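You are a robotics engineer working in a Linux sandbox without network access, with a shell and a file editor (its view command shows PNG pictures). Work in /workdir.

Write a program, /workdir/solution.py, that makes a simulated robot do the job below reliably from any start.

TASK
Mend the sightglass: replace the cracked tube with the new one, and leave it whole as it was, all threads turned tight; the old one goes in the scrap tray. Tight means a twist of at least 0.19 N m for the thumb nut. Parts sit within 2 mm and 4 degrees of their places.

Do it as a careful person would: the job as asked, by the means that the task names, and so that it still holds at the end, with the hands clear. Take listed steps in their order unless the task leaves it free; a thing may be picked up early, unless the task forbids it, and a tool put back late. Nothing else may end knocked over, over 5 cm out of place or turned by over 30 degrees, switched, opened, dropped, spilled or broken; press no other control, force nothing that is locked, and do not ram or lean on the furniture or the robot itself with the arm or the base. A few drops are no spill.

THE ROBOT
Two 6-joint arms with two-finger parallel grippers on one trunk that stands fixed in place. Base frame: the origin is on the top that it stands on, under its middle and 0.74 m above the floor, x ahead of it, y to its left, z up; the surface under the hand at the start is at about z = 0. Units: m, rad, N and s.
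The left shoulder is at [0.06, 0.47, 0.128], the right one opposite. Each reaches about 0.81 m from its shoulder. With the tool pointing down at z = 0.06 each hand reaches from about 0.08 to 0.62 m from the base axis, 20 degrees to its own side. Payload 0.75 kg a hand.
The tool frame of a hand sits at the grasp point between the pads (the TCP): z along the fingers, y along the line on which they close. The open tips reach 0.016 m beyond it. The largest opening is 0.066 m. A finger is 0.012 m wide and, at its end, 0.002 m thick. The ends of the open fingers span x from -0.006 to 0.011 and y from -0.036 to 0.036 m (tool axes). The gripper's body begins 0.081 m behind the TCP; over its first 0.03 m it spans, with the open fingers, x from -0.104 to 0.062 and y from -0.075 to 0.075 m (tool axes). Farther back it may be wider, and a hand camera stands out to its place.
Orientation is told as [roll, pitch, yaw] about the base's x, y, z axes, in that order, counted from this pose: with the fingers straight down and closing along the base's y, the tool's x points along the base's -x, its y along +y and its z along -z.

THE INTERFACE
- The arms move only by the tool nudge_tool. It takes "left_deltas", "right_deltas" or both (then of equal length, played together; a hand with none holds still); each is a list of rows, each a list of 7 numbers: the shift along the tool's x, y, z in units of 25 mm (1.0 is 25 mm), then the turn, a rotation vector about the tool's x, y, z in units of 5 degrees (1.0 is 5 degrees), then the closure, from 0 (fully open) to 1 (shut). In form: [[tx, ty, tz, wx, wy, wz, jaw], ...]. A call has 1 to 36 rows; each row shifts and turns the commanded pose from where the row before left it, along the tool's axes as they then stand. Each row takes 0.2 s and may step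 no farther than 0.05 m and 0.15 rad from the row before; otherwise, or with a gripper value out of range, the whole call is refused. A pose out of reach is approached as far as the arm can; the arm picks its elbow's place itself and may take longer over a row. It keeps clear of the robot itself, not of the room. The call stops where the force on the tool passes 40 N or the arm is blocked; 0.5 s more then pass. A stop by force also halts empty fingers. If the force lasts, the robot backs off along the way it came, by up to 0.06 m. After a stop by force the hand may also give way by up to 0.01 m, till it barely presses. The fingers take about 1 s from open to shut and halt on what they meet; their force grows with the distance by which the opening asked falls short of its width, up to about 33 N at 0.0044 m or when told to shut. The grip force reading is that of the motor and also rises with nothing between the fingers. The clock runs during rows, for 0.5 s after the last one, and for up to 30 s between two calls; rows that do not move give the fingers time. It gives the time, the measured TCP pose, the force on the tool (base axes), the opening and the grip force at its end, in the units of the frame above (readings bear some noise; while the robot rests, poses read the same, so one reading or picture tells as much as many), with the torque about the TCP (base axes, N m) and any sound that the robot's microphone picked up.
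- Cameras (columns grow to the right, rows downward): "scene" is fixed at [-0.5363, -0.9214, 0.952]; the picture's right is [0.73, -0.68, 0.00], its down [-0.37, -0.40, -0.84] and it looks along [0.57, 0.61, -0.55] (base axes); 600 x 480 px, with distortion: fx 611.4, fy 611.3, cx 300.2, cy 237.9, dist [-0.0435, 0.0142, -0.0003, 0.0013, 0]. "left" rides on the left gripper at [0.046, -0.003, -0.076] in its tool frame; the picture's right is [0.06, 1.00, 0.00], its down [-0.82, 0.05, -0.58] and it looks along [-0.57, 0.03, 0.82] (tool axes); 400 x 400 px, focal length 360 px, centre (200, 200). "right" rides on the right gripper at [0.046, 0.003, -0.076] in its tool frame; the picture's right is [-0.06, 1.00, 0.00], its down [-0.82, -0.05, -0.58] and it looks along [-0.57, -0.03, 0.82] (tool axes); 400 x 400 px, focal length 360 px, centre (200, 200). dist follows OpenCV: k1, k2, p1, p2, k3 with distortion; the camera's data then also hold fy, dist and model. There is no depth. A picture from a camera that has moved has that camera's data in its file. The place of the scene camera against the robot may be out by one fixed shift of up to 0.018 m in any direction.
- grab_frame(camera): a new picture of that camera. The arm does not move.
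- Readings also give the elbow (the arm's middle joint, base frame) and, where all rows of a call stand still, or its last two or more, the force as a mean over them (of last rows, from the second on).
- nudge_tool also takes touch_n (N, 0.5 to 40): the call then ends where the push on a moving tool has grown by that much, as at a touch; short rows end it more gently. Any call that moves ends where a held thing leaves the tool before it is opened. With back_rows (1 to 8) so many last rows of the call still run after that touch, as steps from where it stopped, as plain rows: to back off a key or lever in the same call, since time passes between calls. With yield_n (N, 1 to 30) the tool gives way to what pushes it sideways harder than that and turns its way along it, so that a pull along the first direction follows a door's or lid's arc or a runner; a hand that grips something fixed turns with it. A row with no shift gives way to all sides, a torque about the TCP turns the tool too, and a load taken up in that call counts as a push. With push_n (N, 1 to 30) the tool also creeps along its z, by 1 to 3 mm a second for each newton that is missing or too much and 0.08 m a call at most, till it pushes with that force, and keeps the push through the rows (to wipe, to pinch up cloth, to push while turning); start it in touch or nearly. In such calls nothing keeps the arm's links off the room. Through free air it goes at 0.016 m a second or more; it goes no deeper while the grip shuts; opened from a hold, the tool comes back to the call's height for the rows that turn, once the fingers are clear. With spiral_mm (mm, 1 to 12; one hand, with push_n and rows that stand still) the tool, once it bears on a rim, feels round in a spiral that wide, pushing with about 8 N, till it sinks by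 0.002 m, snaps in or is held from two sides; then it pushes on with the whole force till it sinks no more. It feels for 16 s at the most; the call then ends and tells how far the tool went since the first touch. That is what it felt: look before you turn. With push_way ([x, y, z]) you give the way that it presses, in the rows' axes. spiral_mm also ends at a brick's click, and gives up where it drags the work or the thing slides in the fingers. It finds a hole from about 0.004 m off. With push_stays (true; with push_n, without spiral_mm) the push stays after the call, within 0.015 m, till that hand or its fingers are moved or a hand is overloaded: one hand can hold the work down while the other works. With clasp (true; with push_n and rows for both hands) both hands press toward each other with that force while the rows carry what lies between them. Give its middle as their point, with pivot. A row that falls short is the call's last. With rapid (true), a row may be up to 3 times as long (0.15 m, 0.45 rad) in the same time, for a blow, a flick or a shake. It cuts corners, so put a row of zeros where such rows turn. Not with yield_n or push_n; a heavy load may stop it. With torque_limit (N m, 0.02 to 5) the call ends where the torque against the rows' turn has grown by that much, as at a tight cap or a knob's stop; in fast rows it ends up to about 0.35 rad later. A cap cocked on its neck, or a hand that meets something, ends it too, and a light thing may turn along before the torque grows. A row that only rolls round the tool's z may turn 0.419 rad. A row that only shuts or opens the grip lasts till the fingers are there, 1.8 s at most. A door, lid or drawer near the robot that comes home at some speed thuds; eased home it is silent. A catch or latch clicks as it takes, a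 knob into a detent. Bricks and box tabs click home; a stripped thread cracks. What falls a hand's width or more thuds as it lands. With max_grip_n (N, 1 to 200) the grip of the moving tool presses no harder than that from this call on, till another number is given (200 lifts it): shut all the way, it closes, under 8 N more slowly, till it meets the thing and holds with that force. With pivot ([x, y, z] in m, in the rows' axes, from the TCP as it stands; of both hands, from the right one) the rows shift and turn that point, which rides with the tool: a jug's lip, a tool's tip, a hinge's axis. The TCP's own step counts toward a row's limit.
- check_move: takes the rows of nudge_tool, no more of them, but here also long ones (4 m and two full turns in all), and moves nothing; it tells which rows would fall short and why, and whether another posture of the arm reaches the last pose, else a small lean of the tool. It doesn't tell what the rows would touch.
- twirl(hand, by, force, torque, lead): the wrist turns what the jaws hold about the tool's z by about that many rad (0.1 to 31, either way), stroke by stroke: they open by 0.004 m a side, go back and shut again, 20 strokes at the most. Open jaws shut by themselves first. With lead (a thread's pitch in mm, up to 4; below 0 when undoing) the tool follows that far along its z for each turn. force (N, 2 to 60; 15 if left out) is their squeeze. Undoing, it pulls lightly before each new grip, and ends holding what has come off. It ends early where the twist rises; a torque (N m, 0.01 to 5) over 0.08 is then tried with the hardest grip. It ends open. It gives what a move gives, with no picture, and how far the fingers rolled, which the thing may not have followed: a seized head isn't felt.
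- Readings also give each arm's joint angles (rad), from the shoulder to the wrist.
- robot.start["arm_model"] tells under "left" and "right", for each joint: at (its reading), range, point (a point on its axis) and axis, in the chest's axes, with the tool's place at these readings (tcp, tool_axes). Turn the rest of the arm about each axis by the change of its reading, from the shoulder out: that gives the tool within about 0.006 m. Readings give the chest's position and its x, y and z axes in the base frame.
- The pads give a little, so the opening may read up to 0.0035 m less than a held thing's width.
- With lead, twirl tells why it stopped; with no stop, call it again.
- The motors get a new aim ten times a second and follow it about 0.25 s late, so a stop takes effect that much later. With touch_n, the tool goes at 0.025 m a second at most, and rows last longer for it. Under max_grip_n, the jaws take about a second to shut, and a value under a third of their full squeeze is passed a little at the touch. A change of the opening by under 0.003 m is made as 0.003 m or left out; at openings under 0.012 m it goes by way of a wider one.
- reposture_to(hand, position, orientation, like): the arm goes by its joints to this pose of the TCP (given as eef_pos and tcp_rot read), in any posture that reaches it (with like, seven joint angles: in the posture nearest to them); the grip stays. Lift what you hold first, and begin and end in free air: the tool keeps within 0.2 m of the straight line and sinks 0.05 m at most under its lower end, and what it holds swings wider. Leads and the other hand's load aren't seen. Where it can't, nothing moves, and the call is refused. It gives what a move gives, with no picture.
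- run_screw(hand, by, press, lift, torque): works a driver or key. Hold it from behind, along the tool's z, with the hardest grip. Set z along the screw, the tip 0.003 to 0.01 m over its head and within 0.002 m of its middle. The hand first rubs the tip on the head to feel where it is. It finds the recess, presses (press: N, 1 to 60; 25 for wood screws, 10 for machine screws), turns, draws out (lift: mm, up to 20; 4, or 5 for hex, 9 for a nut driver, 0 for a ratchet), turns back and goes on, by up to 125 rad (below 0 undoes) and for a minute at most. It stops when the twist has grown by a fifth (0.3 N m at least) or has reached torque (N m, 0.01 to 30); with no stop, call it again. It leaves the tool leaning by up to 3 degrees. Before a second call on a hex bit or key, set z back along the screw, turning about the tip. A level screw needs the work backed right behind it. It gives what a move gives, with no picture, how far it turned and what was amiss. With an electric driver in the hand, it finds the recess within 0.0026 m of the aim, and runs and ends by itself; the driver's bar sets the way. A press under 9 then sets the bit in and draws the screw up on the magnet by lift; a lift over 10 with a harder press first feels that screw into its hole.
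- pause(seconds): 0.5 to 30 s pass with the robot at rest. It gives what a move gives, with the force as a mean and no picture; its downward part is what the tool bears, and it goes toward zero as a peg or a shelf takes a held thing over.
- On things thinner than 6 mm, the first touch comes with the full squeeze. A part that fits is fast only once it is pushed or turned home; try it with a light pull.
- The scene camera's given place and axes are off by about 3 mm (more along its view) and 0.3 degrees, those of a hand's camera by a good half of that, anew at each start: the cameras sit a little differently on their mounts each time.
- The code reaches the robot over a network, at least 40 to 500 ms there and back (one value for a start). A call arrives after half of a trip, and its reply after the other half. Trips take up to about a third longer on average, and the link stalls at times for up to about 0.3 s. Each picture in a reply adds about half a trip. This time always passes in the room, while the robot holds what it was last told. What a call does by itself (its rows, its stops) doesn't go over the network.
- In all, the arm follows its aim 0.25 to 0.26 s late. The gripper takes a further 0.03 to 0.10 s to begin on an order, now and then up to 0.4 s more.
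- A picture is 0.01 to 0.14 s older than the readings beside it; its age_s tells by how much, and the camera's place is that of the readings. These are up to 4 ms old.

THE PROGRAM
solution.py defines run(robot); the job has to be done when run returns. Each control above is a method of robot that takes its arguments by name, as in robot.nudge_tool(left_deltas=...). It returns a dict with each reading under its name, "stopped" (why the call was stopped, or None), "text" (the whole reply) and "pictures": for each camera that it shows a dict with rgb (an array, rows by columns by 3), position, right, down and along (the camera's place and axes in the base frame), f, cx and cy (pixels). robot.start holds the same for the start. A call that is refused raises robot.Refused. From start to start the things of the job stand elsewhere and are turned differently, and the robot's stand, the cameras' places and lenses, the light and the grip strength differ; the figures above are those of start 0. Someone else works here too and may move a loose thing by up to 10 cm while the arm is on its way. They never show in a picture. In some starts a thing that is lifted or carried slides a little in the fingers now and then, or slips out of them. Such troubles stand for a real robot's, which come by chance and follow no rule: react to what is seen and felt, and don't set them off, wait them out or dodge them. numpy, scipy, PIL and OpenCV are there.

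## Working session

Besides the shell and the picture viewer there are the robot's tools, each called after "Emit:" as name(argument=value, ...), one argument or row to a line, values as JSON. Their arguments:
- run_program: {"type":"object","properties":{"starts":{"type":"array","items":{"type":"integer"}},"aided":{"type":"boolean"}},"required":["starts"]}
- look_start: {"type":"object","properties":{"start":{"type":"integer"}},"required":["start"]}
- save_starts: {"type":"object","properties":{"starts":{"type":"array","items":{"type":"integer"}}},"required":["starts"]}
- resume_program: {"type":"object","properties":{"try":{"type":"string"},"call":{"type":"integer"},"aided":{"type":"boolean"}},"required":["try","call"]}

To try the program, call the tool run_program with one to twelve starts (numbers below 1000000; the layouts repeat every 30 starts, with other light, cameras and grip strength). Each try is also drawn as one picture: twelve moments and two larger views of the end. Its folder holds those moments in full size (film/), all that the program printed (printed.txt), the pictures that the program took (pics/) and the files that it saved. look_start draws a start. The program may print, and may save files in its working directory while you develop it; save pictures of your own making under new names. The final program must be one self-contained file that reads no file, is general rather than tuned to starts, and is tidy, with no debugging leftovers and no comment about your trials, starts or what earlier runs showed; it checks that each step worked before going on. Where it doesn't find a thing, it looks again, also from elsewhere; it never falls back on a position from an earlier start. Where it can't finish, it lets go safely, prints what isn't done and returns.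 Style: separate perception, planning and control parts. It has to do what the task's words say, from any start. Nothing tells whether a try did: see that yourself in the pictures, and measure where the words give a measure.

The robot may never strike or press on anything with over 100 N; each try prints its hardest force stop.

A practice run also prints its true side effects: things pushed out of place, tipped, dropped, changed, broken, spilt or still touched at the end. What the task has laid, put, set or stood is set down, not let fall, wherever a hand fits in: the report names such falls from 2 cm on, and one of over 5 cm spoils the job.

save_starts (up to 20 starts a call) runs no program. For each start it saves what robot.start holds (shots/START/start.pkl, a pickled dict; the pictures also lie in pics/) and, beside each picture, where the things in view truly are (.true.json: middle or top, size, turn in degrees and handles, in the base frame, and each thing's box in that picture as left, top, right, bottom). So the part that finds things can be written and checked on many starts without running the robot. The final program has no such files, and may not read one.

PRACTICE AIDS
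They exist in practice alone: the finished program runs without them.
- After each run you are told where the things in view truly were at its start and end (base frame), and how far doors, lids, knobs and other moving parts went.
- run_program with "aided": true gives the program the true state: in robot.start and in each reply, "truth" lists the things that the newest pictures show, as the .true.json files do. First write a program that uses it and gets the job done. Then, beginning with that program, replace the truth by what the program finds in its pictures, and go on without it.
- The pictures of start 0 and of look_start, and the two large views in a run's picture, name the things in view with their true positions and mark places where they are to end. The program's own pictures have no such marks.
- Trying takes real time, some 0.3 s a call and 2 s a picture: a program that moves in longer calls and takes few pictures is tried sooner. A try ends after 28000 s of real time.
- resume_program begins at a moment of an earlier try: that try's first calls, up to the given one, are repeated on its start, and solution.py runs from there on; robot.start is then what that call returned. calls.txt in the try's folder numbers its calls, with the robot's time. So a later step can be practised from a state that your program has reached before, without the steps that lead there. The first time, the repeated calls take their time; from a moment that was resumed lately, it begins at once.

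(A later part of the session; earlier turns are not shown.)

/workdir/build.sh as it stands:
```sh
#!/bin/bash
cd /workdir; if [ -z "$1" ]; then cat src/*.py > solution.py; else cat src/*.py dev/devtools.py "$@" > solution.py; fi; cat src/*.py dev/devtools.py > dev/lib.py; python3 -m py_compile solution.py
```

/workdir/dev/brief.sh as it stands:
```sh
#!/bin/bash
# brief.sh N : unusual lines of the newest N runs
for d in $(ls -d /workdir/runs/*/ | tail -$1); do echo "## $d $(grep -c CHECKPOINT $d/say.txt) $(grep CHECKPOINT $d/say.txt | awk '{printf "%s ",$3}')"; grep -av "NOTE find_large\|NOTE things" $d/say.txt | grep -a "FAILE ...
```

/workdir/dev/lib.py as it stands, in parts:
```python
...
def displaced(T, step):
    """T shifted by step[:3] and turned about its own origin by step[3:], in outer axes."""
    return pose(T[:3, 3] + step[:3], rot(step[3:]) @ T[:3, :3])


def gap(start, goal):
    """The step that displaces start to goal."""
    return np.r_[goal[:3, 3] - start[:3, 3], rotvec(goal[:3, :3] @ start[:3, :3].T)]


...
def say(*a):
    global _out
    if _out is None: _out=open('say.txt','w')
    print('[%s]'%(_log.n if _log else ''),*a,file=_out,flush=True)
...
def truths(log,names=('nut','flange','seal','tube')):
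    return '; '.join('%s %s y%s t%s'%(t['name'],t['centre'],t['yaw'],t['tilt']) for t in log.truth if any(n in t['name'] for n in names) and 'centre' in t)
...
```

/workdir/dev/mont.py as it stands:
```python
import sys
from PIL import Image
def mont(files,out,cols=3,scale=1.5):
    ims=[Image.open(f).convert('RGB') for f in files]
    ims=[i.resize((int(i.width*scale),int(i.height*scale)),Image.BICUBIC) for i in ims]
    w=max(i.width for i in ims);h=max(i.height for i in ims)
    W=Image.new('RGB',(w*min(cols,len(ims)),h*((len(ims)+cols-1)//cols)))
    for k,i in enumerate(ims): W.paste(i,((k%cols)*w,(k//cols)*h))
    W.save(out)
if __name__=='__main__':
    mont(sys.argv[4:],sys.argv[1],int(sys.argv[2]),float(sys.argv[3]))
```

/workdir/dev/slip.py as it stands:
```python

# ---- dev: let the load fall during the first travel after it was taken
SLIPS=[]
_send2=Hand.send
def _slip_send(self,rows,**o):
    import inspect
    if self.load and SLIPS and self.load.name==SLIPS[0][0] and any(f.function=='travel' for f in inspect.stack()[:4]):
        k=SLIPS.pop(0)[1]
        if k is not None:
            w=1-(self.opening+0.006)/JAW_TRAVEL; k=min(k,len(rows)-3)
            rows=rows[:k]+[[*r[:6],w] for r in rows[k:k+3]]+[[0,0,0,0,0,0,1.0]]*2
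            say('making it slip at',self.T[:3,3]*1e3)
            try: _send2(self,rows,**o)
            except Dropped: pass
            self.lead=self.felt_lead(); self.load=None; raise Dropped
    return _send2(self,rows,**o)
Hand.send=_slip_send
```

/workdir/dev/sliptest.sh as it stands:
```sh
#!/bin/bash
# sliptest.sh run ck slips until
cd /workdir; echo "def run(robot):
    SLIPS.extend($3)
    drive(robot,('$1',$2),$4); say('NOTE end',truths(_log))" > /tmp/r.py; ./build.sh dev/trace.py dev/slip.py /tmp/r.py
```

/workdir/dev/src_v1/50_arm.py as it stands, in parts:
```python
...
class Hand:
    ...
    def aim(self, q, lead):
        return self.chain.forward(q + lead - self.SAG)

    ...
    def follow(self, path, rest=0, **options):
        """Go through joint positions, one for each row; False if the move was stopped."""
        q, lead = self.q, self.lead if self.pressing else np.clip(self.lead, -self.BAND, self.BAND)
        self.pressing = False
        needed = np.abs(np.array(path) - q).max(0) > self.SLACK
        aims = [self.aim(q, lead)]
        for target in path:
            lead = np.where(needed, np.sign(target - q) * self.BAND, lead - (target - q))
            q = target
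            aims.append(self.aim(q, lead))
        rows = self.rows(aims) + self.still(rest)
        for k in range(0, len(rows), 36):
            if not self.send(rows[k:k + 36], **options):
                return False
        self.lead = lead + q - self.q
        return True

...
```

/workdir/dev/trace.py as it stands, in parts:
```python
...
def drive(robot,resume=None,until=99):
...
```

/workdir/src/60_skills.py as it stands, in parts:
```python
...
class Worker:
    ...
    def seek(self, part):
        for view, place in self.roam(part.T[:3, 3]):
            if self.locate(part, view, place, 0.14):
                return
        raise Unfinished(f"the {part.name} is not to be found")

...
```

View /tmp/m.png

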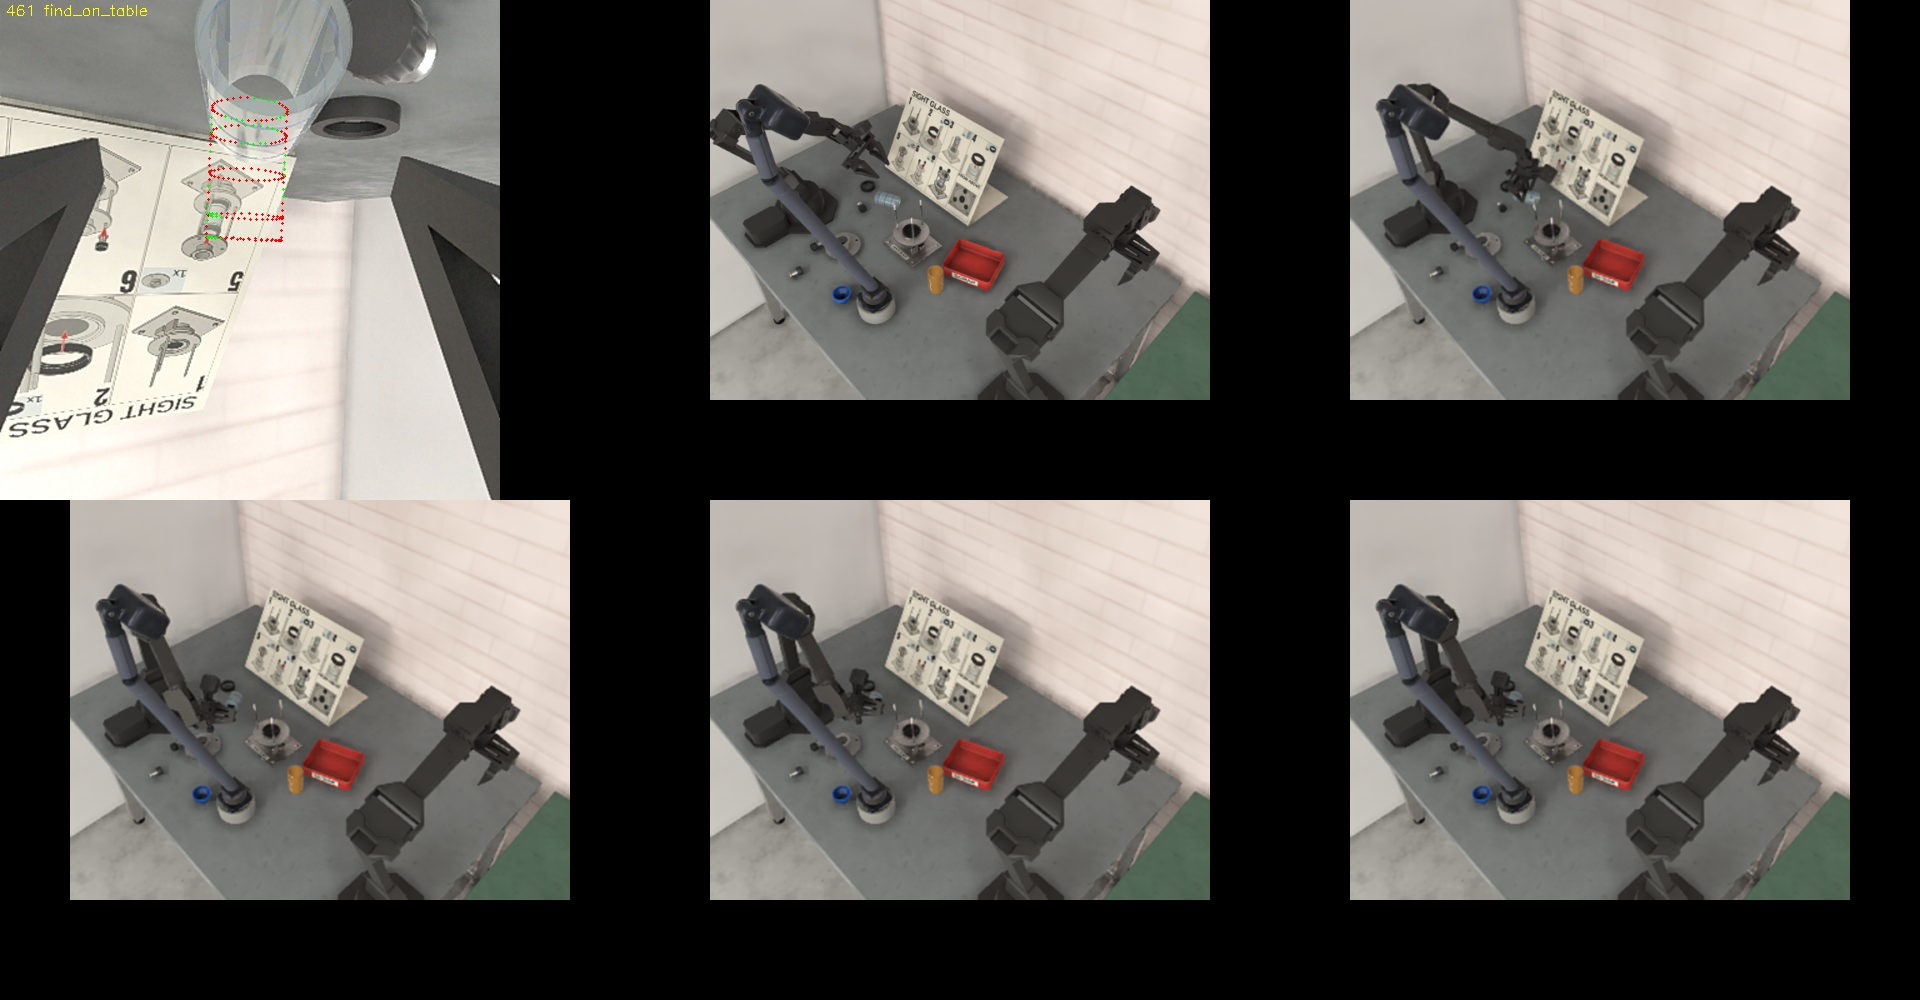

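```bash
cd /workdir && cat > dev/calls.py <<'E'
import pickle,sys,glob
d=sorted(glob.glob('/workdir/runs/%s*'%sys.argv[1]))[-1]; f=open(d+'/log.pkl','rb');L=[]
while True:
    try:L.append(pickle.load(f))
    except EOFError:break
off=int(sys.argv[2]); s=sys.argv[5] if len(sys.argv)>5 else 'left'
for n in range(int(sys.argv[3]),int(sys.argv[4])+1):
    name,k,r=L[n-off]
    if name=='nudge_tool': print(n,len(k[s+'_deltas']),r[s+'_eef_pos'],r.get(s+'_mean force',r[s+'_contact_force']),r[s+'_ft_torque'],r[s+'_joint angles'],r['stopped'] or '')
E
python3 dev/calls.py 056 413 458 477
```

```text
460 32 [0.1648, 0.288, 0.0726] [-0.71, -2.01, 4.18] [0.23, -0.11, 0.16] [1.67, 0.087, 0.0, 2.367, -0.667, 1.452, 2.599] 
462 2 [0.1653, 0.2892, 0.0718] [-0.34, -2.75, 2.75] [0.15, -0.01, 0.12] [1.67, 0.089, 0.0, 2.37, -0.667, 1.45, 2.604] 
463 13 [0.2195, 0.3259, 0.0385] [-0.93, -2.9, 4.08] [0.14, -0.09, 0.11] [1.463, 0.112, 0.0, 2.532, -0.864, 1.227, 2.655] 
464 4 [0.219, 0.3264, 0.0326] [0.02, -3.21, 4.25] [0.19, -0.11, 0.15] [1.464, 0.136, 0.0, 2.536, -0.869, 1.213, 2.679] 
465 4 [0.2211, 0.3259, 0.0313] [0.39, -4.01, 16.02] [0.4, 0.4, 0.07] [1.464, 0.15, 0.0, 2.536, -0.887, 1.21, 2.681] 
466 2 [0.2211, 0.326, 0.0313] [1.31, -2.5, 16.56] [0.39, 0.37, 0.07] [1.464, 0.15, 0.0, 2.538, -0.887, 1.21, 2.681] 
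467 5 [0.2184, 0.3268, 0.0767] [-0.2, 1.2, -7.8] [-0.24, 0.08, -0.19] [1.464, -0.038, 0.0, 2.51, -0.822, 1.339, 2.519] 
470 10 [0.1602, 0.2926, 0.0722] [-0.13, -2.64, 4.13] [0.22, -0.09, 0.13] [1.688, 0.073, 0.0, 2.382, -0.651, 1.45, 2.609] 
472 2 [0.1602, 0.2939, 0.0713] [-0.38, 0.02, 3.82] [0.24, -0.13, 0.12] [1.689, 0.075, 0.0, 2.386, -0.651, 1.449, 2.616] 
473 13 [0.2174, 0.3263, 0.0388] [-0.89, -2.78, 4.78] [0.19, -0.11, 0.12] [1.464, 0.108, 0.0, 2.531, -0.85, 1.23, 2.648] 
474 4 [0.2198, 0.328, 0.0321] [-0.51, -3.37, 4.57] [0.17, -0.06, 0.13] [1.461, 0.14, 0.0, 2.538, -0.873, 1.211, 2.69] 
475 4 [0.2208, 0.327, 0.0307] [2.01, -0.38, 18.25] [0.27, 0.58, 0.03] [1.466, 0.154, 0.0, 2.539, -0.888, 1.211, 2.686] 
476 2 [0.2208, 0.327, 0.0307] [2.28, -0.27, 17.84] [0.33, 0.58, 0.01] [1.466, 0.154, 0.0, 2.539, -0.888, 1.211, 2.684] 
477 5 [0.2183, 0.3284, 0.0767] [2.0, 2.1, -7.0] [-0.27, 0.12, -0.17] [1.468, -0.038, 0.0, 2.515, -0.824, 1.342, 2.534] 
```

```bash
cd /workdir && cat > /tmp/r.py <<'E'
_restore=restore
def restore(robot,*a):
    job,k=_restore(robot,*a)
    for p in (*job.glass.nuts,job.new_tube): job.left.seek(p)
    return job,k
def run(robot):
    drive(robot,('055_start181',413),9); say('NOTE end',truths(_log))
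E
./build.sh dev/trace.py /tmp/r.py
```

```text
(no output)
```

Emit:
resume_program(
  try="055_start181",
  call=413,
  aided=true,
)

```text
start 181: the program ran to its end; ended at 1015 s after 244 calls; force stops 0; side effects: none; picture: runs/057_start181/film.png
truly, at the start (base frame, m): rubber seal middle [0.22, 0.11, 0.063], turned -90.0 degrees; new tube middle [0.276, 0.314, 0.038], turned -121.0 degrees; top flange middle [0.22, 0.11, 0.152], turned -90.0 degrees; thumb nut middle [0.264, 0.11, 0.164], turned -90.0 degrees; thumb nut middle [0.198, 0.148, 0.164], turned -90.0 degrees; thumb nut middle [0.198, 0.072, 0.164], turned -90.0 degrees; cracked tube middle [0.22, 0.11, 0.099], turned -90.0 degrees; scrap tray top [0.287, -0.086, 0.004], turned -70.0 degrees; leaflet middle [0.488, 0.256, 0.133], turned -89.0 degrees; scrap tray middle [0.287, -0.086, 0.02], turned -70.0 degrees
truly, at the end (base frame, m): rubber seal middle [0.221, 0.11, 0.063], turned -92.0 degrees; new tube middle [0.221, 0.11, 0.099], turned 75.0 degrees; top flange middle [0.22, 0.109, 0.153], turned -90.0 degrees; thumb nut middle [0.165, 0.274, 0.013], turned 135.0 degrees; thumb nut middle [-0.098, 0.256, 0.012], turned 116.0 degrees; thumb nut middle [0.004, 0.303, 0.012], turned 140.0 degrees; cracked tube middle [0.162, -0.062, 0.038], turned -106.0 degrees; scrap tray top [0.287, -0.086, 0.004], turned -70.0 degrees; can bell middle [-0.05, 0.09, 0.015], turned -77.0 degrees; leaflet middle [0.488, 0.256, 0.133], turned -89.0 degrees; scrap tray middle [0.287, -0.086, 0.02], turned -70.0 degrees
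```

```bash
cd /workdir; d=$(ls -d runs/*/ | tail -1); grep -av "  fit \|descend  True\|release\|press  True" $d/say.txt | cut -c1-170 | head -70
```

```text
[417] locate ['thumb nut'] False t677 p [197.32 321.96 220.09] yaw-90  w65.5 Fz-6 Tz-0.03 TRUE [0.201, 0.345] foot -0.005 tilt 81
[421] locate ['thumb nut'] False t682 p [315.08 319.73 220.52] yaw-90  w65.5 Fz-3 Tz0.06 TRUE [0.201, 0.345] foot -0.005 tilt 81
[425] locate ['thumb nut'] True t687 p [198.38 438.87 223.03] yaw-90  w65.5 Fz2 Tz0.03 TRUE [0.201, 0.345] foot -0.005 tilt 81
[425] NOTE seek thumb nut [196.37 243.27   0.  ] [206.04 363.18   8.82]
[429] locate ['thumb nut'] True t695 p [ 38.88 179.5  217.46] yaw-180  w65.5 Fz-5 Tz-0.01 TRUE [-0.098, 0.256] foot -0.005 tilt 81
[429] NOTE seek thumb nut [-40.57 177.85   0.  ] [-114.78  263.35    8.97]
[433] locate ['thumb nut'] True t700 p [-32.97 242.24 219.61] yaw150  w65.5 Fz2 Tz0.01 TRUE [0.004, 0.303] foot -0.005 tilt 81
[433] NOTE seek thumb nut [-101.95  282.1     0.  ] [ 21.43 306.88   8.94]
[437] locate ['new tube'] True t710 p [337.83 324.75 217.06] yaw-120  w65.5 Fz-3 Tz-0.03 TRUE [0.276, 0.302] foot -0.008 tilt 90
[437] NOTE seek new tube [300.74 258.82   0.  ] [260.43 337.89  21.95]
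[437] ===== put_tube_in
[441] locate ['new tube'] True t717 p [277.51 303.89 109.39] yaw-65  w65.5 Fz1 Tz-0.06 TRUE [0.276, 0.302] foot -0.008 tilt 90
[448] grasp ['new tube'] True t732 p [275.64 303.01  30.17] yaw-65  w42.8 Fz-0 Tz-0.05 TRUE [0.276, 0.302] foot -0.009 tilt 90
[453]   hold new tube [-0.48  0.08  0.57  0.04  0.35 -0.  ] 
[471] set_down  True t762 p [280.07 319.72  63.04] yaw-151  w58.4 Fz-6 Tz0.01 
[475] locate ['new tube'] True t770 p [216.97 281.55  76.42] yaw30  w65.9 Fz4 Tz0.15 TRUE [0.276, 0.326] foot -0.006 tilt 90
[482] grasp ['new tube'] True t786 p [269.09 320.85  25.38] yaw30  w41.6 Fz3 Tz0.10 TRUE [0.276, 0.325] foot -0.006 tilt 90
[487]   hold new tube [-0.25 -0.39  0.9   0.53 -0.05 -0.  ] 
[506] set_down  True t818 p [280.97 323.78  81.41] yaw91  w57.5 Fz-6 Tz0.17 
[510] locate ['new tube'] True t821 p [280.04 320.39 144.94] yaw90  w65.5 Fz-4 Tz0.02 
[521] grasp ['new tube'] True t838 p [282.08 319.01  77.27] yaw90  w41.6 Fz-0 Tz0.02 TRUE [0.282, 0.319] foot 0.001 tilt 180
[526]   hold new tube [-0.32  0.07 -0.98  0.03  0.05  0.  ] 
[537] insert   t859 p [219.83 110.67 138.02] yaw-1  w41.6 Fz16 Tz-0.02 TRUE [0.221, 0.11] foot 0.061 tilt 180
[541]  seated new tube True 0.74 TRUE [0.221, 0.11] foot 0.061 tilt 180
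[541] CHECKPOINT 541 put_tube_in
[541] ===== put_seal_on
[545] locate ['upper seal'] True t868 p [263.89 431.42 112.95] yaw60  w65.5 Fz2 Tz0.05 TRUE [0.279, 0.419] foot 0.0 tilt 180
[555] grasp ['upper seal'] True t885 p [263.07 433.52  22.47] yaw60  w6.9 Fz0 Tz-0.04 TRUE [0.279, 0.419] foot 0.0 tilt 179
[560]   hold upper seal [ 0.08  0.33 -0.1   0.25  0.01 -0.  ] 
[571] insert   t906 p [233.87 127.7  153.37] yaw-30  w6.9 Fz14 Tz-0.08 TRUE [0.221, 0.11] foot 0.13 tilt 179
[575]  seated upper seal True 0.83 TRUE [0.221, 0.11] foot 0.129 tilt 180
[575] CHECKPOINT 575 put_seal_on
[575] ===== put_flange_on
[579] locate ['top flange'] True t914 p [ 60.01 246.36 113.69] yaw-15  w65.9 Fz1 Tz-0.02 TRUE [0.061, 0.249] foot 0.0 tilt 0
[590] grasp ['top flange'] True t932 p [ 59.52 249.43  37.12] yaw-16  w50.0 Fz1 Tz0.03 TRUE [0.06, 0.248] foot 0.0 tilt 0
[595]   hold top flange [ 0.03 -0.15 -0.53  0.36  0.13  0.14] 
[617] insert   t966 p [219.29 109.69 172.47] yaw-1  w48.3 Fz13 Tz-0.04 TRUE [0.22, 0.109] foot 0.136 tilt 0
[621]  seated top flange True 0.79 TRUE [0.22, 0.109] foot 0.135 tilt 1
[621] CHECKPOINT 621 put_flange_on
[621] ===== put_nuts_on
[625] locate ['thumb nut'] True t974 p [199.44 332.98 116.07] yaw72  w65.9 Fz0 Tz-0.02 TRUE [0.201, 0.345] foot -0.005 tilt 81
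[636] grasp ['thumb nut'] True t993 p [198.25 335.47  22.89] yaw72  w24.6 Fz-0 Tz0.01 TRUE [0.201, 0.345] foot -0.005 tilt 82
[641]   hold thumb nut [ 0.44 -0.27 10.53  0.01  4.23  0.  ] NOTE slid
[654] set_down  True t1015 p [158.63 270.17  67.41] yaw44  w35.5 Fz-7 Tz-0.04 
[657] FAILED Refused('row 3 steps farther than a row can; nothing moved') f:2093 < send:1226 < follow:1250 < travel:1413 < take_from_table:1564 < fetch:1912 < transfer:19
[657] NOTE end rubber seal [0.221, 0.11, 0.063] y-92.0 t0; new tube [0.221, 0.11, 0.099] y75.0 t180; rubber seal [0.221, 0.11, 0.135] y-122.0 t179; top flange [0.22, 0.10
```

```bash
cd /workdir && d=$(ls -d runs/*/ | tail -1); grep -a "^\[6[345]" $d/say.txt | cut -c1-200 | head -16; python3 dev/mont.py /tmp/m.png 4 0.7 $d/fits/0641_*.jpg
```

```text
[635] descend  True t992 p [198.53 335.16  22.88] yaw72 miss [ 0.83 -0.36  1.41 -0.39 -0.41 -0.41] w35.9 Fz-4 Tz0.01 
[636] grasp ['thumb nut'] True t993 p [198.25 335.47  22.89] yaw72  w24.6 Fz-0 Tz0.01 TRUE [0.201, 0.345] foot -0.005 tilt 82
[641]   fit find_hold b:0.36/84 body[ 2.81 -0.13  1.02 -0.02 -0.04  0.  ]
[641]   fit find_hold b:0.47/87 body[ 0.7   0.16 -0.57  0.01  0.84  0.  ]
[641]   fit find_hold b:0.48/87 body[-0.04 -0.27  0.55  0.01  0.23 -0.  ]
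[641]   fit find_hold b:0.41/96 body[0.02 0.27 0.18 0.01 0.34 0.  ]
[641]   hold thumb nut [ 0.44 -0.27 10.53  0.01  4.23  0.  ] NOTE slid
[644] descend  True t1002 p [159.15 270.06  63.39] yaw44 miss [ 0.29  0.54 -0.16  0.06 -0.07 -0.09] w24.6 Fz4 Tz0.03 TRUE [0.167, 0.277] foot 0.025 tilt 71
[648] descend  True t1008 p [158.97 269.72  36.5 ] yaw45 miss [ 0.12  0.19 -0.06 -0.11 -0.04  0.04] w24.6 Fz5 Tz-0.06 TRUE [0.167, 0.277] foot -0.002 tilt 71
[651] press  True t1011 p [158.68 269.38  32.29] yaw44 miss [-0.18 -0.14 12.73  0.04  0.07 -0.1 ] w24.6 Fz11 Tz0.00 TRUE [0.167, 0.277] foot -0.005 tilt 73
[654] release   t1015 p [158.63 270.17  67.41] yaw44  w35.5 Fz-7 Tz-0.04 
[654] set_down  True t1015 p [158.63 270.17  67.41] yaw44  w35.5 Fz-7 Tz-0.04 
[657] FAILED Refused('row 3 steps farther than a row can; nothing moved') f:2093 < send:1226 < follow:1250 < travel:1413 < take_from_table:1564 < fetch:1912 < transfer:1926 < fit_in:1963 < put_nuts_on
[657] NOTE end rubber seal [0.221, 0.11, 0.063] y-92.0 t0; new tube [0.221, 0.11, 0.099] y75.0 t180; rubber seal [0.221, 0.11, 0.135] y-122.0 t179; top flange [0.22, 0.109, 0.153] y-90.0 t1; thumb nut
```

View /tmp/m.png

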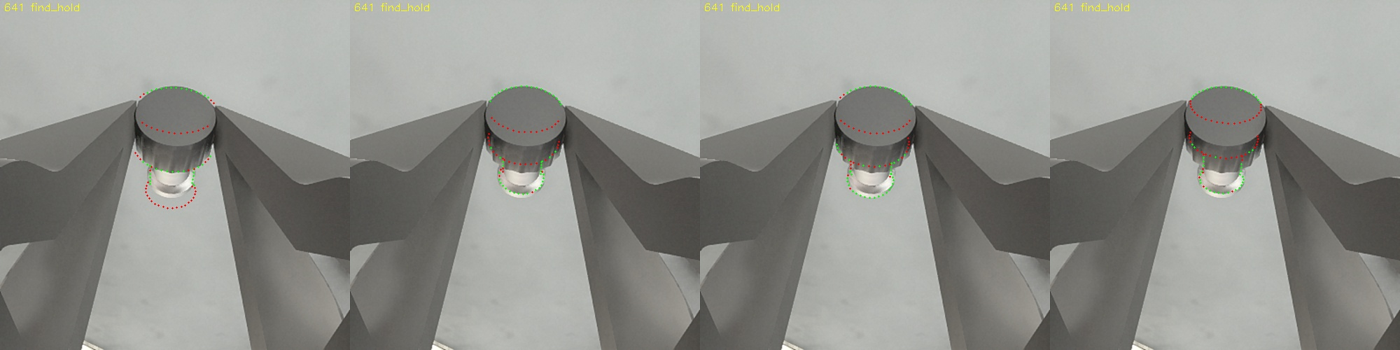

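```bash
cd /workdir && cat > /tmp/e.py <<'E'
def rep(f,a,b):
    f='/workdir/src/'+f; s=open(f).read(); assert s.count(a)==1,(f,a,s.count(a)); open(f,'w').write(s.replace(a,b))
rep('50_arm.py','''            q = target
            aims.append(self.aim(q, lead))
''','''            q = target
            last, step = aims[-1], gap(aims[-1], self.aim(q, lead))
            n = int(max(np.linalg.norm(step[:3]) / 0.049, np.linalg.norm(step[3:]) / 0.149)) + 1
            aims += [displaced(last, step * (k + 1) / n) for k in range(n)]
''')
E
python3 /tmp/e.py;  echo "def run(robot):
    drive(robot,('057_start181',621),9); say('NOTE end',truths(_log))" > /tmp/r.py; ./build.sh dev/trace.py /tmp/r.py
```

```text
(no output)
```

Emit:
resume_program(
  try="057_start181",
  call=621,
  aided=true,
)

```text
start 181: the program ran to its end; ended at 1459 s after 302 calls; force stops 0; side effects: none; picture: runs/058_start181/film.png
truly, at the start (base frame, m): rubber seal middle [0.22, 0.11, 0.063], turned -90.0 degrees; new tube middle [0.276, 0.314, 0.038], turned -121.0 degrees; top flange middle [0.22, 0.11, 0.152], turned -90.0 degrees; thumb nut middle [0.264, 0.11, 0.164], turned -90.0 degrees; thumb nut middle [0.198, 0.148, 0.164], turned -90.0 degrees; thumb nut middle [0.198, 0.072, 0.164], turned -90.0 degrees; cracked tube middle [0.22, 0.11, 0.099], turned -90.0 degrees; scrap tray top [0.287, -0.086, 0.004], turned -70.0 degrees; leaflet middle [0.488, 0.256, 0.133], turned -89.0 degrees; scrap tray middle [0.287, -0.086, 0.02], turned -70.0 degrees
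truly, at the end (base frame, m): rubber seal middle [0.221, 0.11, 0.063], turned -92.0 degrees; new tube middle [0.221, 0.11, 0.099], turned 75.0 degrees; rubber seal middle [0.221, 0.11, 0.134], turned -122.0 degrees; top flange middle [0.22, 0.109, 0.153], turned -90.0 degrees; thumb nut middle [0.264, 0.11, 0.164], turned -162.0 degrees; thumb nut middle [0.198, 0.148, 0.164], turned 32.0 degrees; thumb nut middle [0.198, 0.072, 0.164], turned 5.0 degrees; cracked tube middle [0.162, -0.062, 0.038], turned -106.0 degrees; scrap tray top [0.287, -0.086, 0.004], turned -70.0 degrees; scrap tray middle [0.287, -0.086, 0.02], turned -70.0 degrees; can bell middle [-0.05, 0.09, 0.015], turned -77.0 degrees; leaflet middle [0.488, 0.256, 0.133], turned -89.0 degrees
```

```bash
cd /workdir; d=$(ls -d runs/*/ | tail -1); grep -av "  fit \|descend  True\|release\|press  True" $d/say.txt | cut -c1-170 | head -70
```

```text
[621] ===== put_nuts_on
[625] locate ['thumb nut'] True t973 p [199.36 332.65 116.48] yaw72  w65.9 Fz1 Tz-0.02 TRUE [0.201, 0.345] foot -0.005 tilt 81
[631] grasp ['thumb nut'] True t986 p [196.56 335.26  20.49] yaw72  w24.6 Fz9 Tz0.04 TRUE [0.2, 0.345] foot -0.006 tilt 82
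[636]   hold thumb nut [ 0.18  0.17 15.06  0.    4.71  0.  ] NOTE slid
[648] set_down  True t1006 p [158.54 272.73  65.96] yaw45  w35.5 Fz-6 Tz0.00 
[652] locate ['thumb nut'] True t1010 p [103.46 212.07  71.  ] yaw45  w65.5 Fz5 Tz0.01 TRUE [0.168, 0.277] foot -0.005 tilt 81
[660] grasp ['thumb nut'] True t1025 p [153.23 262.29  17.06] yaw49  w25.0 Fz5 Tz-0.08 TRUE [0.168, 0.277] foot -0.005 tilt 82
[665]   hold thumb nut [ 0.35  0.06  0.1   0.04  0.06 -0.  ] 
[680] set_down  True t1051 p [162.16 271.34  74.82] yaw45  w35.7 Fz-7 Tz0.13 
[684] locate ['thumb nut'] True t1054 p [159.86 269.71 111.5 ] yaw45  w65.5 Fz-3 Tz0.02 TRUE [0.162, 0.267] foot 0.0 tilt 0
[691] grasp ['thumb nut'] True t1065 p [161.82 268.    38.97] yaw45  w24.6 Fz10 Tz-0.06 TRUE [0.162, 0.267] foot 0.0 tilt 0
[696]   hold thumb nut [ 0.66 -0.04  0.    0.04  0.27 -0.  ] 
[708] insert   t1087 p [263.16 110.82 191.08] yaw45  w24.6 Fz14 Tz-0.05 TRUE [0.264, 0.11] foot 0.152 tilt 0
[736] screw_on   t1150 p [262.83 108.82 219.63] yaw35  w36.3 Fz-6 Tz0.03 
[737]  seated thumb nut True 0.67 TRUE [0.264, 0.11] foot 0.146 tilt 0
[742] locate ['thumb nut'] True t1159 p [ -6.68 225.22  72.56] yaw161  w65.9 Fz4 Tz-0.17 TRUE [-0.098, 0.256] foot -0.005 tilt 81
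[750] grasp ['thumb nut'] True t1175 p [-82.24 250.89  17.59] yaw161  w24.6 Fz8 Tz0.10 TRUE [-0.099, 0.255] foot -0.005 tilt 82
[755]   hold thumb nut [ 1.94 -0.25 -2.07 -0.03  2.01 -0.  ] 
[768] set_down  True t1199 p [158.68 268.79  71.42] yaw-135  w35.5 Fz-7 Tz-0.09 
[772] locate ['thumb nut'] True t1202 p [159.85 269.99 112.32] yaw-135  w65.5 Fz2 Tz0.02 TRUE [0.16, 0.269] foot 0.0 tilt 0
[778] grasp ['thumb nut'] True t1212 p [159.76 269.59  39.85] yaw-135  w24.6 Fz9 Tz0.02 TRUE [0.16, 0.269] foot 0.0 tilt 0
[783]   hold thumb nut [-0.25  0.08  0.11  0.03 -0.01  0.  ] 
[798]   hold thumb nut [-0.04  0.    0.09  0.02  0.    0.  ] 
[809] insert   t1250 p [197.6  149.15 191.91] yaw-135  w24.6 Fz17 Tz-0.05 TRUE [0.198, 0.148] foot 0.152 tilt 0
[835] screw_on   t1313 p [196.36 148.21 220.  ] yaw44  w35.5 Fz-6 Tz-0.03 
[836]  seated thumb nut True 0.72 TRUE [0.198, 0.148] foot 0.146 tilt 0
[840] locate ['thumb nut'] True t1320 p [-86.39 291.12  71.05] yaw8  w65.5 Fz5 Tz-0.02 TRUE [0.004, 0.303] foot -0.005 tilt 81
[846] grasp ['thumb nut'] True t1332 p [-18.37 302.48  17.61] yaw2  w24.8 Fz4 Tz0.00 TRUE [0.004, 0.303] foot -0.005 tilt 81
[851]   hold thumb nut [ 2.25 -0.27  0.38 -0.03  3.22 -0.  ] NOTE slid
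[866] set_down  True t1359 p [159.47 273.17  75.06] yaw60  w35.9 Fz-7 Tz0.13 
[870] locate ['thumb nut'] True t1362 p [160.46 269.25 111.65] yaw46  w65.9 Fz-4 Tz0.02 TRUE [0.159, 0.272] foot 0.0 tilt 0
[877] grasp ['thumb nut'] True t1373 p [159.  272.8  38.8] yaw45  w24.6 Fz-0 Tz0.03 TRUE [0.159, 0.272] foot 0.0 tilt 0
[882]   hold thumb nut [ 0.61 -0.04 -0.27  0.08  0.33  0.  ] 
[894] insert   t1395 p [197.32  73.32 190.62] yaw30  w24.6 Fz15 Tz-0.06 TRUE [0.198, 0.072] foot 0.152 tilt 0
[922] screw_on   t1458 p [197.56  72.42 219.95] yaw24  w36.3 Fz-6 Tz0.01 
[923]  seated thumb nut True 0.70 TRUE [0.198, 0.072] foot 0.146 tilt 0
[923] CHECKPOINT 923 put_nuts_on
[923] NOTE end rubber seal [0.221, 0.11, 0.063] y-92.0 t0; new tube [0.221, 0.11, 0.099] y75.0 t180; rubber seal [0.221, 0.11, 0.134] y-122.0 t180; top flange [0.22, 0.10
```

```bash
cd /workdir && dev/sliptest.sh 050_start181 34 "[('thumb nut',4)]" 2
```

```text
(no output)
```

Emit:
resume_program(
  try="050_start181",
  call=34,
  aided=true,
)

```text
start 181: the program ran to its end; ended at 319 s after 140 calls; force stops 0; side effects: none; picture: runs/059_start181/film.png
truly, at the start (base frame, m): rubber seal middle [0.22, 0.11, 0.063], turned -90.0 degrees; new tube middle [0.276, 0.314, 0.038], turned -121.0 degrees; top flange middle [0.22, 0.11, 0.152], turned -90.0 degrees; thumb nut middle [0.264, 0.11, 0.164], turned -90.0 degrees; thumb nut middle [0.198, 0.148, 0.164], turned -90.0 degrees; thumb nut middle [0.198, 0.072, 0.164], turned -90.0 degrees; cracked tube middle [0.22, 0.11, 0.099], turned -90.0 degrees; scrap tray top [0.287, -0.086, 0.004], turned -70.0 degrees; leaflet middle [0.488, 0.256, 0.133], turned -89.0 degrees; scrap tray middle [0.287, -0.086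, 0.02], turned -70.0 degrees
truly, at the end (base frame, m): rubber seal middle [0.22, 0.11, 0.063], turned -90.0 degrees; new tube middle [0.276, 0.314, 0.038], turned -121.0 degrees; top flange middle [0.22, 0.11, 0.152], turned -90.0 degrees; thumb nut middle [0.246, 0.149, 0.164], turned 2.0 degrees; thumb nut middle [0.198, 0.148, 0.164], turned -90.0 degrees; thumb nut middle [0.198, 0.072, 0.164], turned -90.0 degrees; cracked tube middle [0.22, 0.11, 0.099], turned -90.0 degrees; scrap tray top [0.287, -0.086, 0.004], turned -70.0 degrees; can bell middle [-0.05, 0.09, 0.015], turned -77.0 degrees
```

```bash
cd /workdir && dev/brief.sh 1 260 8; dev/sliptest.sh 050_start181 206 "[('top flange',1)]" 3
```

```text
## /workdir/runs/059_start181/ 0 
[72] NOTE dropped thumb nut [216.64 206.7  154.59] [([0.246, 0.149, 0.164], 0), ([0.198, 0.148, 0.164], 0), ([0.198, 0.072, 0.164], 0)]
[74] NOTE traced [216.64 206.7    0.  ] False
[78] locate ['thumb nut'] False t146 p [215.62 205.98 111.95] yaw89  w65.9 Fz4 Tz-0.03 TRUE [0.198, 0.148] foot 0.146 tilt 0
[82] locate ['thumb nut'] False t152 p [138.85 208.55 218.5 ] yaw0  w65.9 Fz-4 Tz0.00 TRUE [0.198, 0.148] foot 0.146 tilt 0
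[86] locate ['thumb nut'] False t157 p [139.75 324.97 221.33] yaw-0  w65.9 Fz2 Tz0.05 TRUE [0.198, 0.148] foot 0.146 tilt 0
[90] locate ['thumb nut'] False t163 p [138.85  88.61 221.8 ] yaw-0  w65.9 Fz-5 Tz0.02 TRUE [0.198, 0.148] foot 0.146 tilt 0
[94] locate ['thumb nut'] False t168 p [ 30.72 244.73 221.03] yaw-30  w65.9 Fz4 Tz-0.03 TRUE [0.198, 0.148] foot 0.146 tilt 0
[98] locate ['thumb nut'] False t174 p [256.7  206.94 218.83] yaw-1  w65.9 Fz-4 Tz0.05 TRUE [0.198, 0.148] foot 0.146 tilt 0
```

Emit:
resume_program(
  try="050_start181",
  call=206,
  aided=true,
)

```text
start 181: the program ran to its end; ended at 672 s after 177 calls; force stops 0; side effects: none; picture: runs/060_start181/film.png
truly, at the start (base frame, m): rubber seal middle [0.22, 0.11, 0.063], turned -90.0 degrees; new tube middle [0.276, 0.314, 0.038], turned -121.0 degrees; top flange middle [0.22, 0.11, 0.152], turned -90.0 degrees; thumb nut middle [0.264, 0.11, 0.164], turned -90.0 degrees; thumb nut middle [0.198, 0.148, 0.164], turned -90.0 degrees; thumb nut middle [0.198, 0.072, 0.164], turned -90.0 degrees; cracked tube middle [0.22, 0.11, 0.099], turned -90.0 degrees; scrap tray top [0.287, -0.086, 0.004], turned -70.0 degrees; leaflet middle [0.488, 0.256, 0.133], turned -89.0 degrees; scrap tray middle [0.287, -0.086, 0.02], turned -70.0 degrees
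truly, at the end (base frame, m): rubber seal middle [0.22, 0.11, 0.063], turned -90.0 degrees; new tube middle [0.276, 0.314, 0.038], turned -121.0 degrees; top flange middle [0.219, 0.114, 0.173], turned -90.0 degrees; thumb nut middle [0.18, 0.27, 0.018], turned -52.0 degrees; thumb nut middle [-0.048, 0.209, 0.018], turned -41.0 degrees; thumb nut middle [-0.069, 0.288, 0.018], turned -69.0 degrees; cracked tube middle [0.22, 0.11, 0.099], turned -90.0 degrees; scrap tray top [0.287, -0.086, 0.004], turned -70.0 degrees
```

```bash
cd /workdir && dev/brief.sh 1 260 8; dev/sliptest.sh 050_start181 240 "[('upper seal',1)]" 4
```

```text
## /workdir/runs/060_start181/ 0 
[229] NOTE dropped top flange [164.35 140.6  182.81] [([0.219, 0.114, 0.173], 0)]
[231] NOTE traced [164.35 140.6    0.  ] False
[235] locate ['top flange'] False t415 p [124.05 143.85 101.77] yaw-4  w65.9 Fz4 Tz0.16 TRUE [0.219, 0.114] foot 0.156 tilt 0
[239] locate ['top flange'] False t419 p [ 86.86 141.2  218.29] yaw-0  w65.9 Fz-6 Tz0.04 TRUE [0.219, 0.114] foot 0.156 tilt 0
[243] locate ['top flange'] False t423 p [ 87.66  21.45 224.1 ] yaw0  w65.9 Fz-6 Tz0.05 TRUE [0.219, 0.114] foot 0.156 tilt 0
[247] locate ['top flange'] False t428 p [-21.19 177.09 220.74] yaw-30  w65.9 Fz1 Tz0.02 TRUE [0.219, 0.114] foot 0.156 tilt 0
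[251] locate ['top flange'] False t432 p [ 86.97 258.56 221.37] yaw-0  w65.9 Fz4 Tz-0.02 TRUE [0.219, 0.114] foot 0.156 tilt 0
[255] locate ['top flange'] False t436 p [206.   142.16 219.7 ] yaw0  w65.9 Fz-6 Tz0.03 TRUE [0.219, 0.114] foot 0.156 tilt 0
```

Emit:
resume_program(
  try="050_start181",
  call=240,
  aided=true,
)

```text
start 181: the program ran to its end; ended at 452 s after 24 calls; force stops 0; side effects: none; picture: runs/061_start181/film.png
truly, at the start (base frame, m): rubber seal middle [0.22, 0.11, 0.063], turned -90.0 degrees; new tube middle [0.276, 0.314, 0.038], turned -121.0 degrees; top flange middle [0.22, 0.11, 0.152], turned -90.0 degrees; thumb nut middle [0.264, 0.11, 0.164], turned -90.0 degrees; thumb nut middle [0.198, 0.148, 0.164], turned -90.0 degrees; thumb nut middle [0.198, 0.072, 0.164], turned -90.0 degrees; cracked tube middle [0.22, 0.11, 0.099], turned -90.0 degrees; scrap tray top [0.287, -0.086, 0.004], turned -70.0 degrees; leaflet middle [0.488, 0.256, 0.133], turned -89.0 degrees; scrap tray middle [0.287, -0.086, 0.02], turned -70.0 degrees
truly, at the end (base frame, m): rubber seal middle [0.22, 0.11, 0.063], turned -90.0 degrees; new tube middle [0.276, 0.314, 0.038], turned -121.0 degrees; rubber seal middle [0.222, 0.116, 0.137], turned -88.0 degrees; top flange middle [0.061, 0.249, 0.017], turned -105.0 degrees; thumb nut middle [0.18, 0.27, 0.018], turned -52.0 degrees; thumb nut middle [-0.048, 0.209, 0.018], turned -41.0 degrees; thumb nut middle [-0.069, 0.288, 0.018], turned -69.0 degrees; cracked tube middle [0.22, 0.11, 0.099], turned -90.0 degrees; scrap tray top [0.287, -0.086, 0.004], turned -70.0 degrees; scrap tray middle [0.287, -0.086, 0.02], turned -70.0 degrees; leaflet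 middle [0.488, 0.256, 0.133], turned -89.0 degrees; can bell middle [-0.05, 0.09, 0.015], turned -77.0 degrees
```

```bash
cd /workdir && dev/brief.sh 1 260 8; dev/sliptest.sh 050_start181 276 "[('cracked tube',1)]" 5
```

```text
## /workdir/runs/061_start181/ 0 
[258] NOTE dropped upper seal [244.24 144.41 180.65] [([0.22, 0.11, 0.063], 0), ([0.222, 0.116, 0.137], 157)]
[264] NOTE traced [244.24 144.41   0.  ] False
[264] FAILED Unreachable('the left hand has no room to get there') best_pose:948 < best_of:1426 < take_from_table:1564 < fetch:1914 < transfer:1928 < park:1952 < take_seal_off:1983 < drive:2194
[264] NOTE end rubber seal [0.22, 0.11, 0.063] y-90.0 t0; new tube [0.276, 0.314, 0.038] y-121.0 t0; rubber seal [0.222, 0.116, 0.137] y-88.0 t157; top flange [0.061, 0.249, 0.017] y-105.0 t0; thumb nut [0.18, 0.27, 0.018] y-52.0 t0; thumb nut [-0.048, 0.209, 
```

Emit:
resume_program(
  try="050_start181",
  call=276,
  aided=true,
)

```text
start 181: the program ran to its end; ended at 522 s after 40 calls; force stops 0; side effects: sg tube old was dropped, not set down; picture: runs/062_start181/film.png
truly, at the start (base frame, m): rubber seal middle [0.22, 0.11, 0.063], turned -90.0 degrees; new tube middle [0.276, 0.314, 0.038], turned -121.0 degrees; top flange middle [0.22, 0.11, 0.152], turned -90.0 degrees; thumb nut middle [0.264, 0.11, 0.164], turned -90.0 degrees; thumb nut middle [0.198, 0.148, 0.164], turned -90.0 degrees; thumb nut middle [0.198, 0.072, 0.164], turned -90.0 degrees; cracked tube middle [0.22, 0.11, 0.099], turned -90.0 degrees; scrap tray top [0.287, -0.086, 0.004], turned -70.0 degrees; leaflet middle [0.488, 0.256, 0.133], turned -89.0 degrees; scrap tray middle [0.287, -0.086, 0.02], turned -70.0 degrees
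truly, at the end (base frame, m): rubber seal middle [0.22, 0.11, 0.064], turned -92.0 degrees; new tube middle [0.276, 0.314, 0.038], turned -121.0 degrees; rubber seal middle [0.279, 0.419, 0.006], turned -31.0 degrees; top flange middle [0.061, 0.249, 0.017], turned -105.0 degrees; thumb nut middle [0.18, 0.27, 0.018], turned -52.0 degrees; thumb nut middle [-0.048, 0.209, 0.018], turned -41.0 degrees; thumb nut middle [-0.069, 0.288, 0.018], turned -69.0 degrees; cracked tube middle [-0.02, 0.161, 0.022], turned -104.0 degrees; scrap tray top [0.287, -0.086, 0.004], turned -70.0 degrees; scrap tray middle [0.287, -0.086, 0.02], turned -70.0 degrees; leaflet middle [0.488, 0.256, 0.133], turned -89.0 degrees; can bell middle [-0.05, 0.09, 0.015], turned -77.0 degrees
```

```bash
cd /workdir && dev/brief.sh 1 260 8
```

```text
## /workdir/runs/062_start181/ 0 
[310] NOTE dropped cracked tube [217.05  88.5  180.81] [([0.276, 0.314, 0.038], 0), ([-0.02, 0.161, 0.022], 90)]
[316] NOTE traced [217.05  88.5    0.  ] False
[316] FAILED Unreachable('the left hand has no room to get there') best_pose:948 < best_of:1426 < take_from_table:1564 < fetch:1914 < transfer:1928 < park:1952 < take_tube_out:1986 < drive:2194
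[316] NOTE end rubber seal [0.22, 0.11, 0.064] y-92.0 t0; new tube [0.276, 0.314, 0.038] y-121.0 t0; rubber seal [0.279, 0.419, 0.006] y-31.0 t180; top flange [0.061, 0.249, 0.017] y-105.0 t0; thumb nut [0.18, 0.27, 0.018] y-52.0 t0; thumb nut [-0.048, 0.209, 
```

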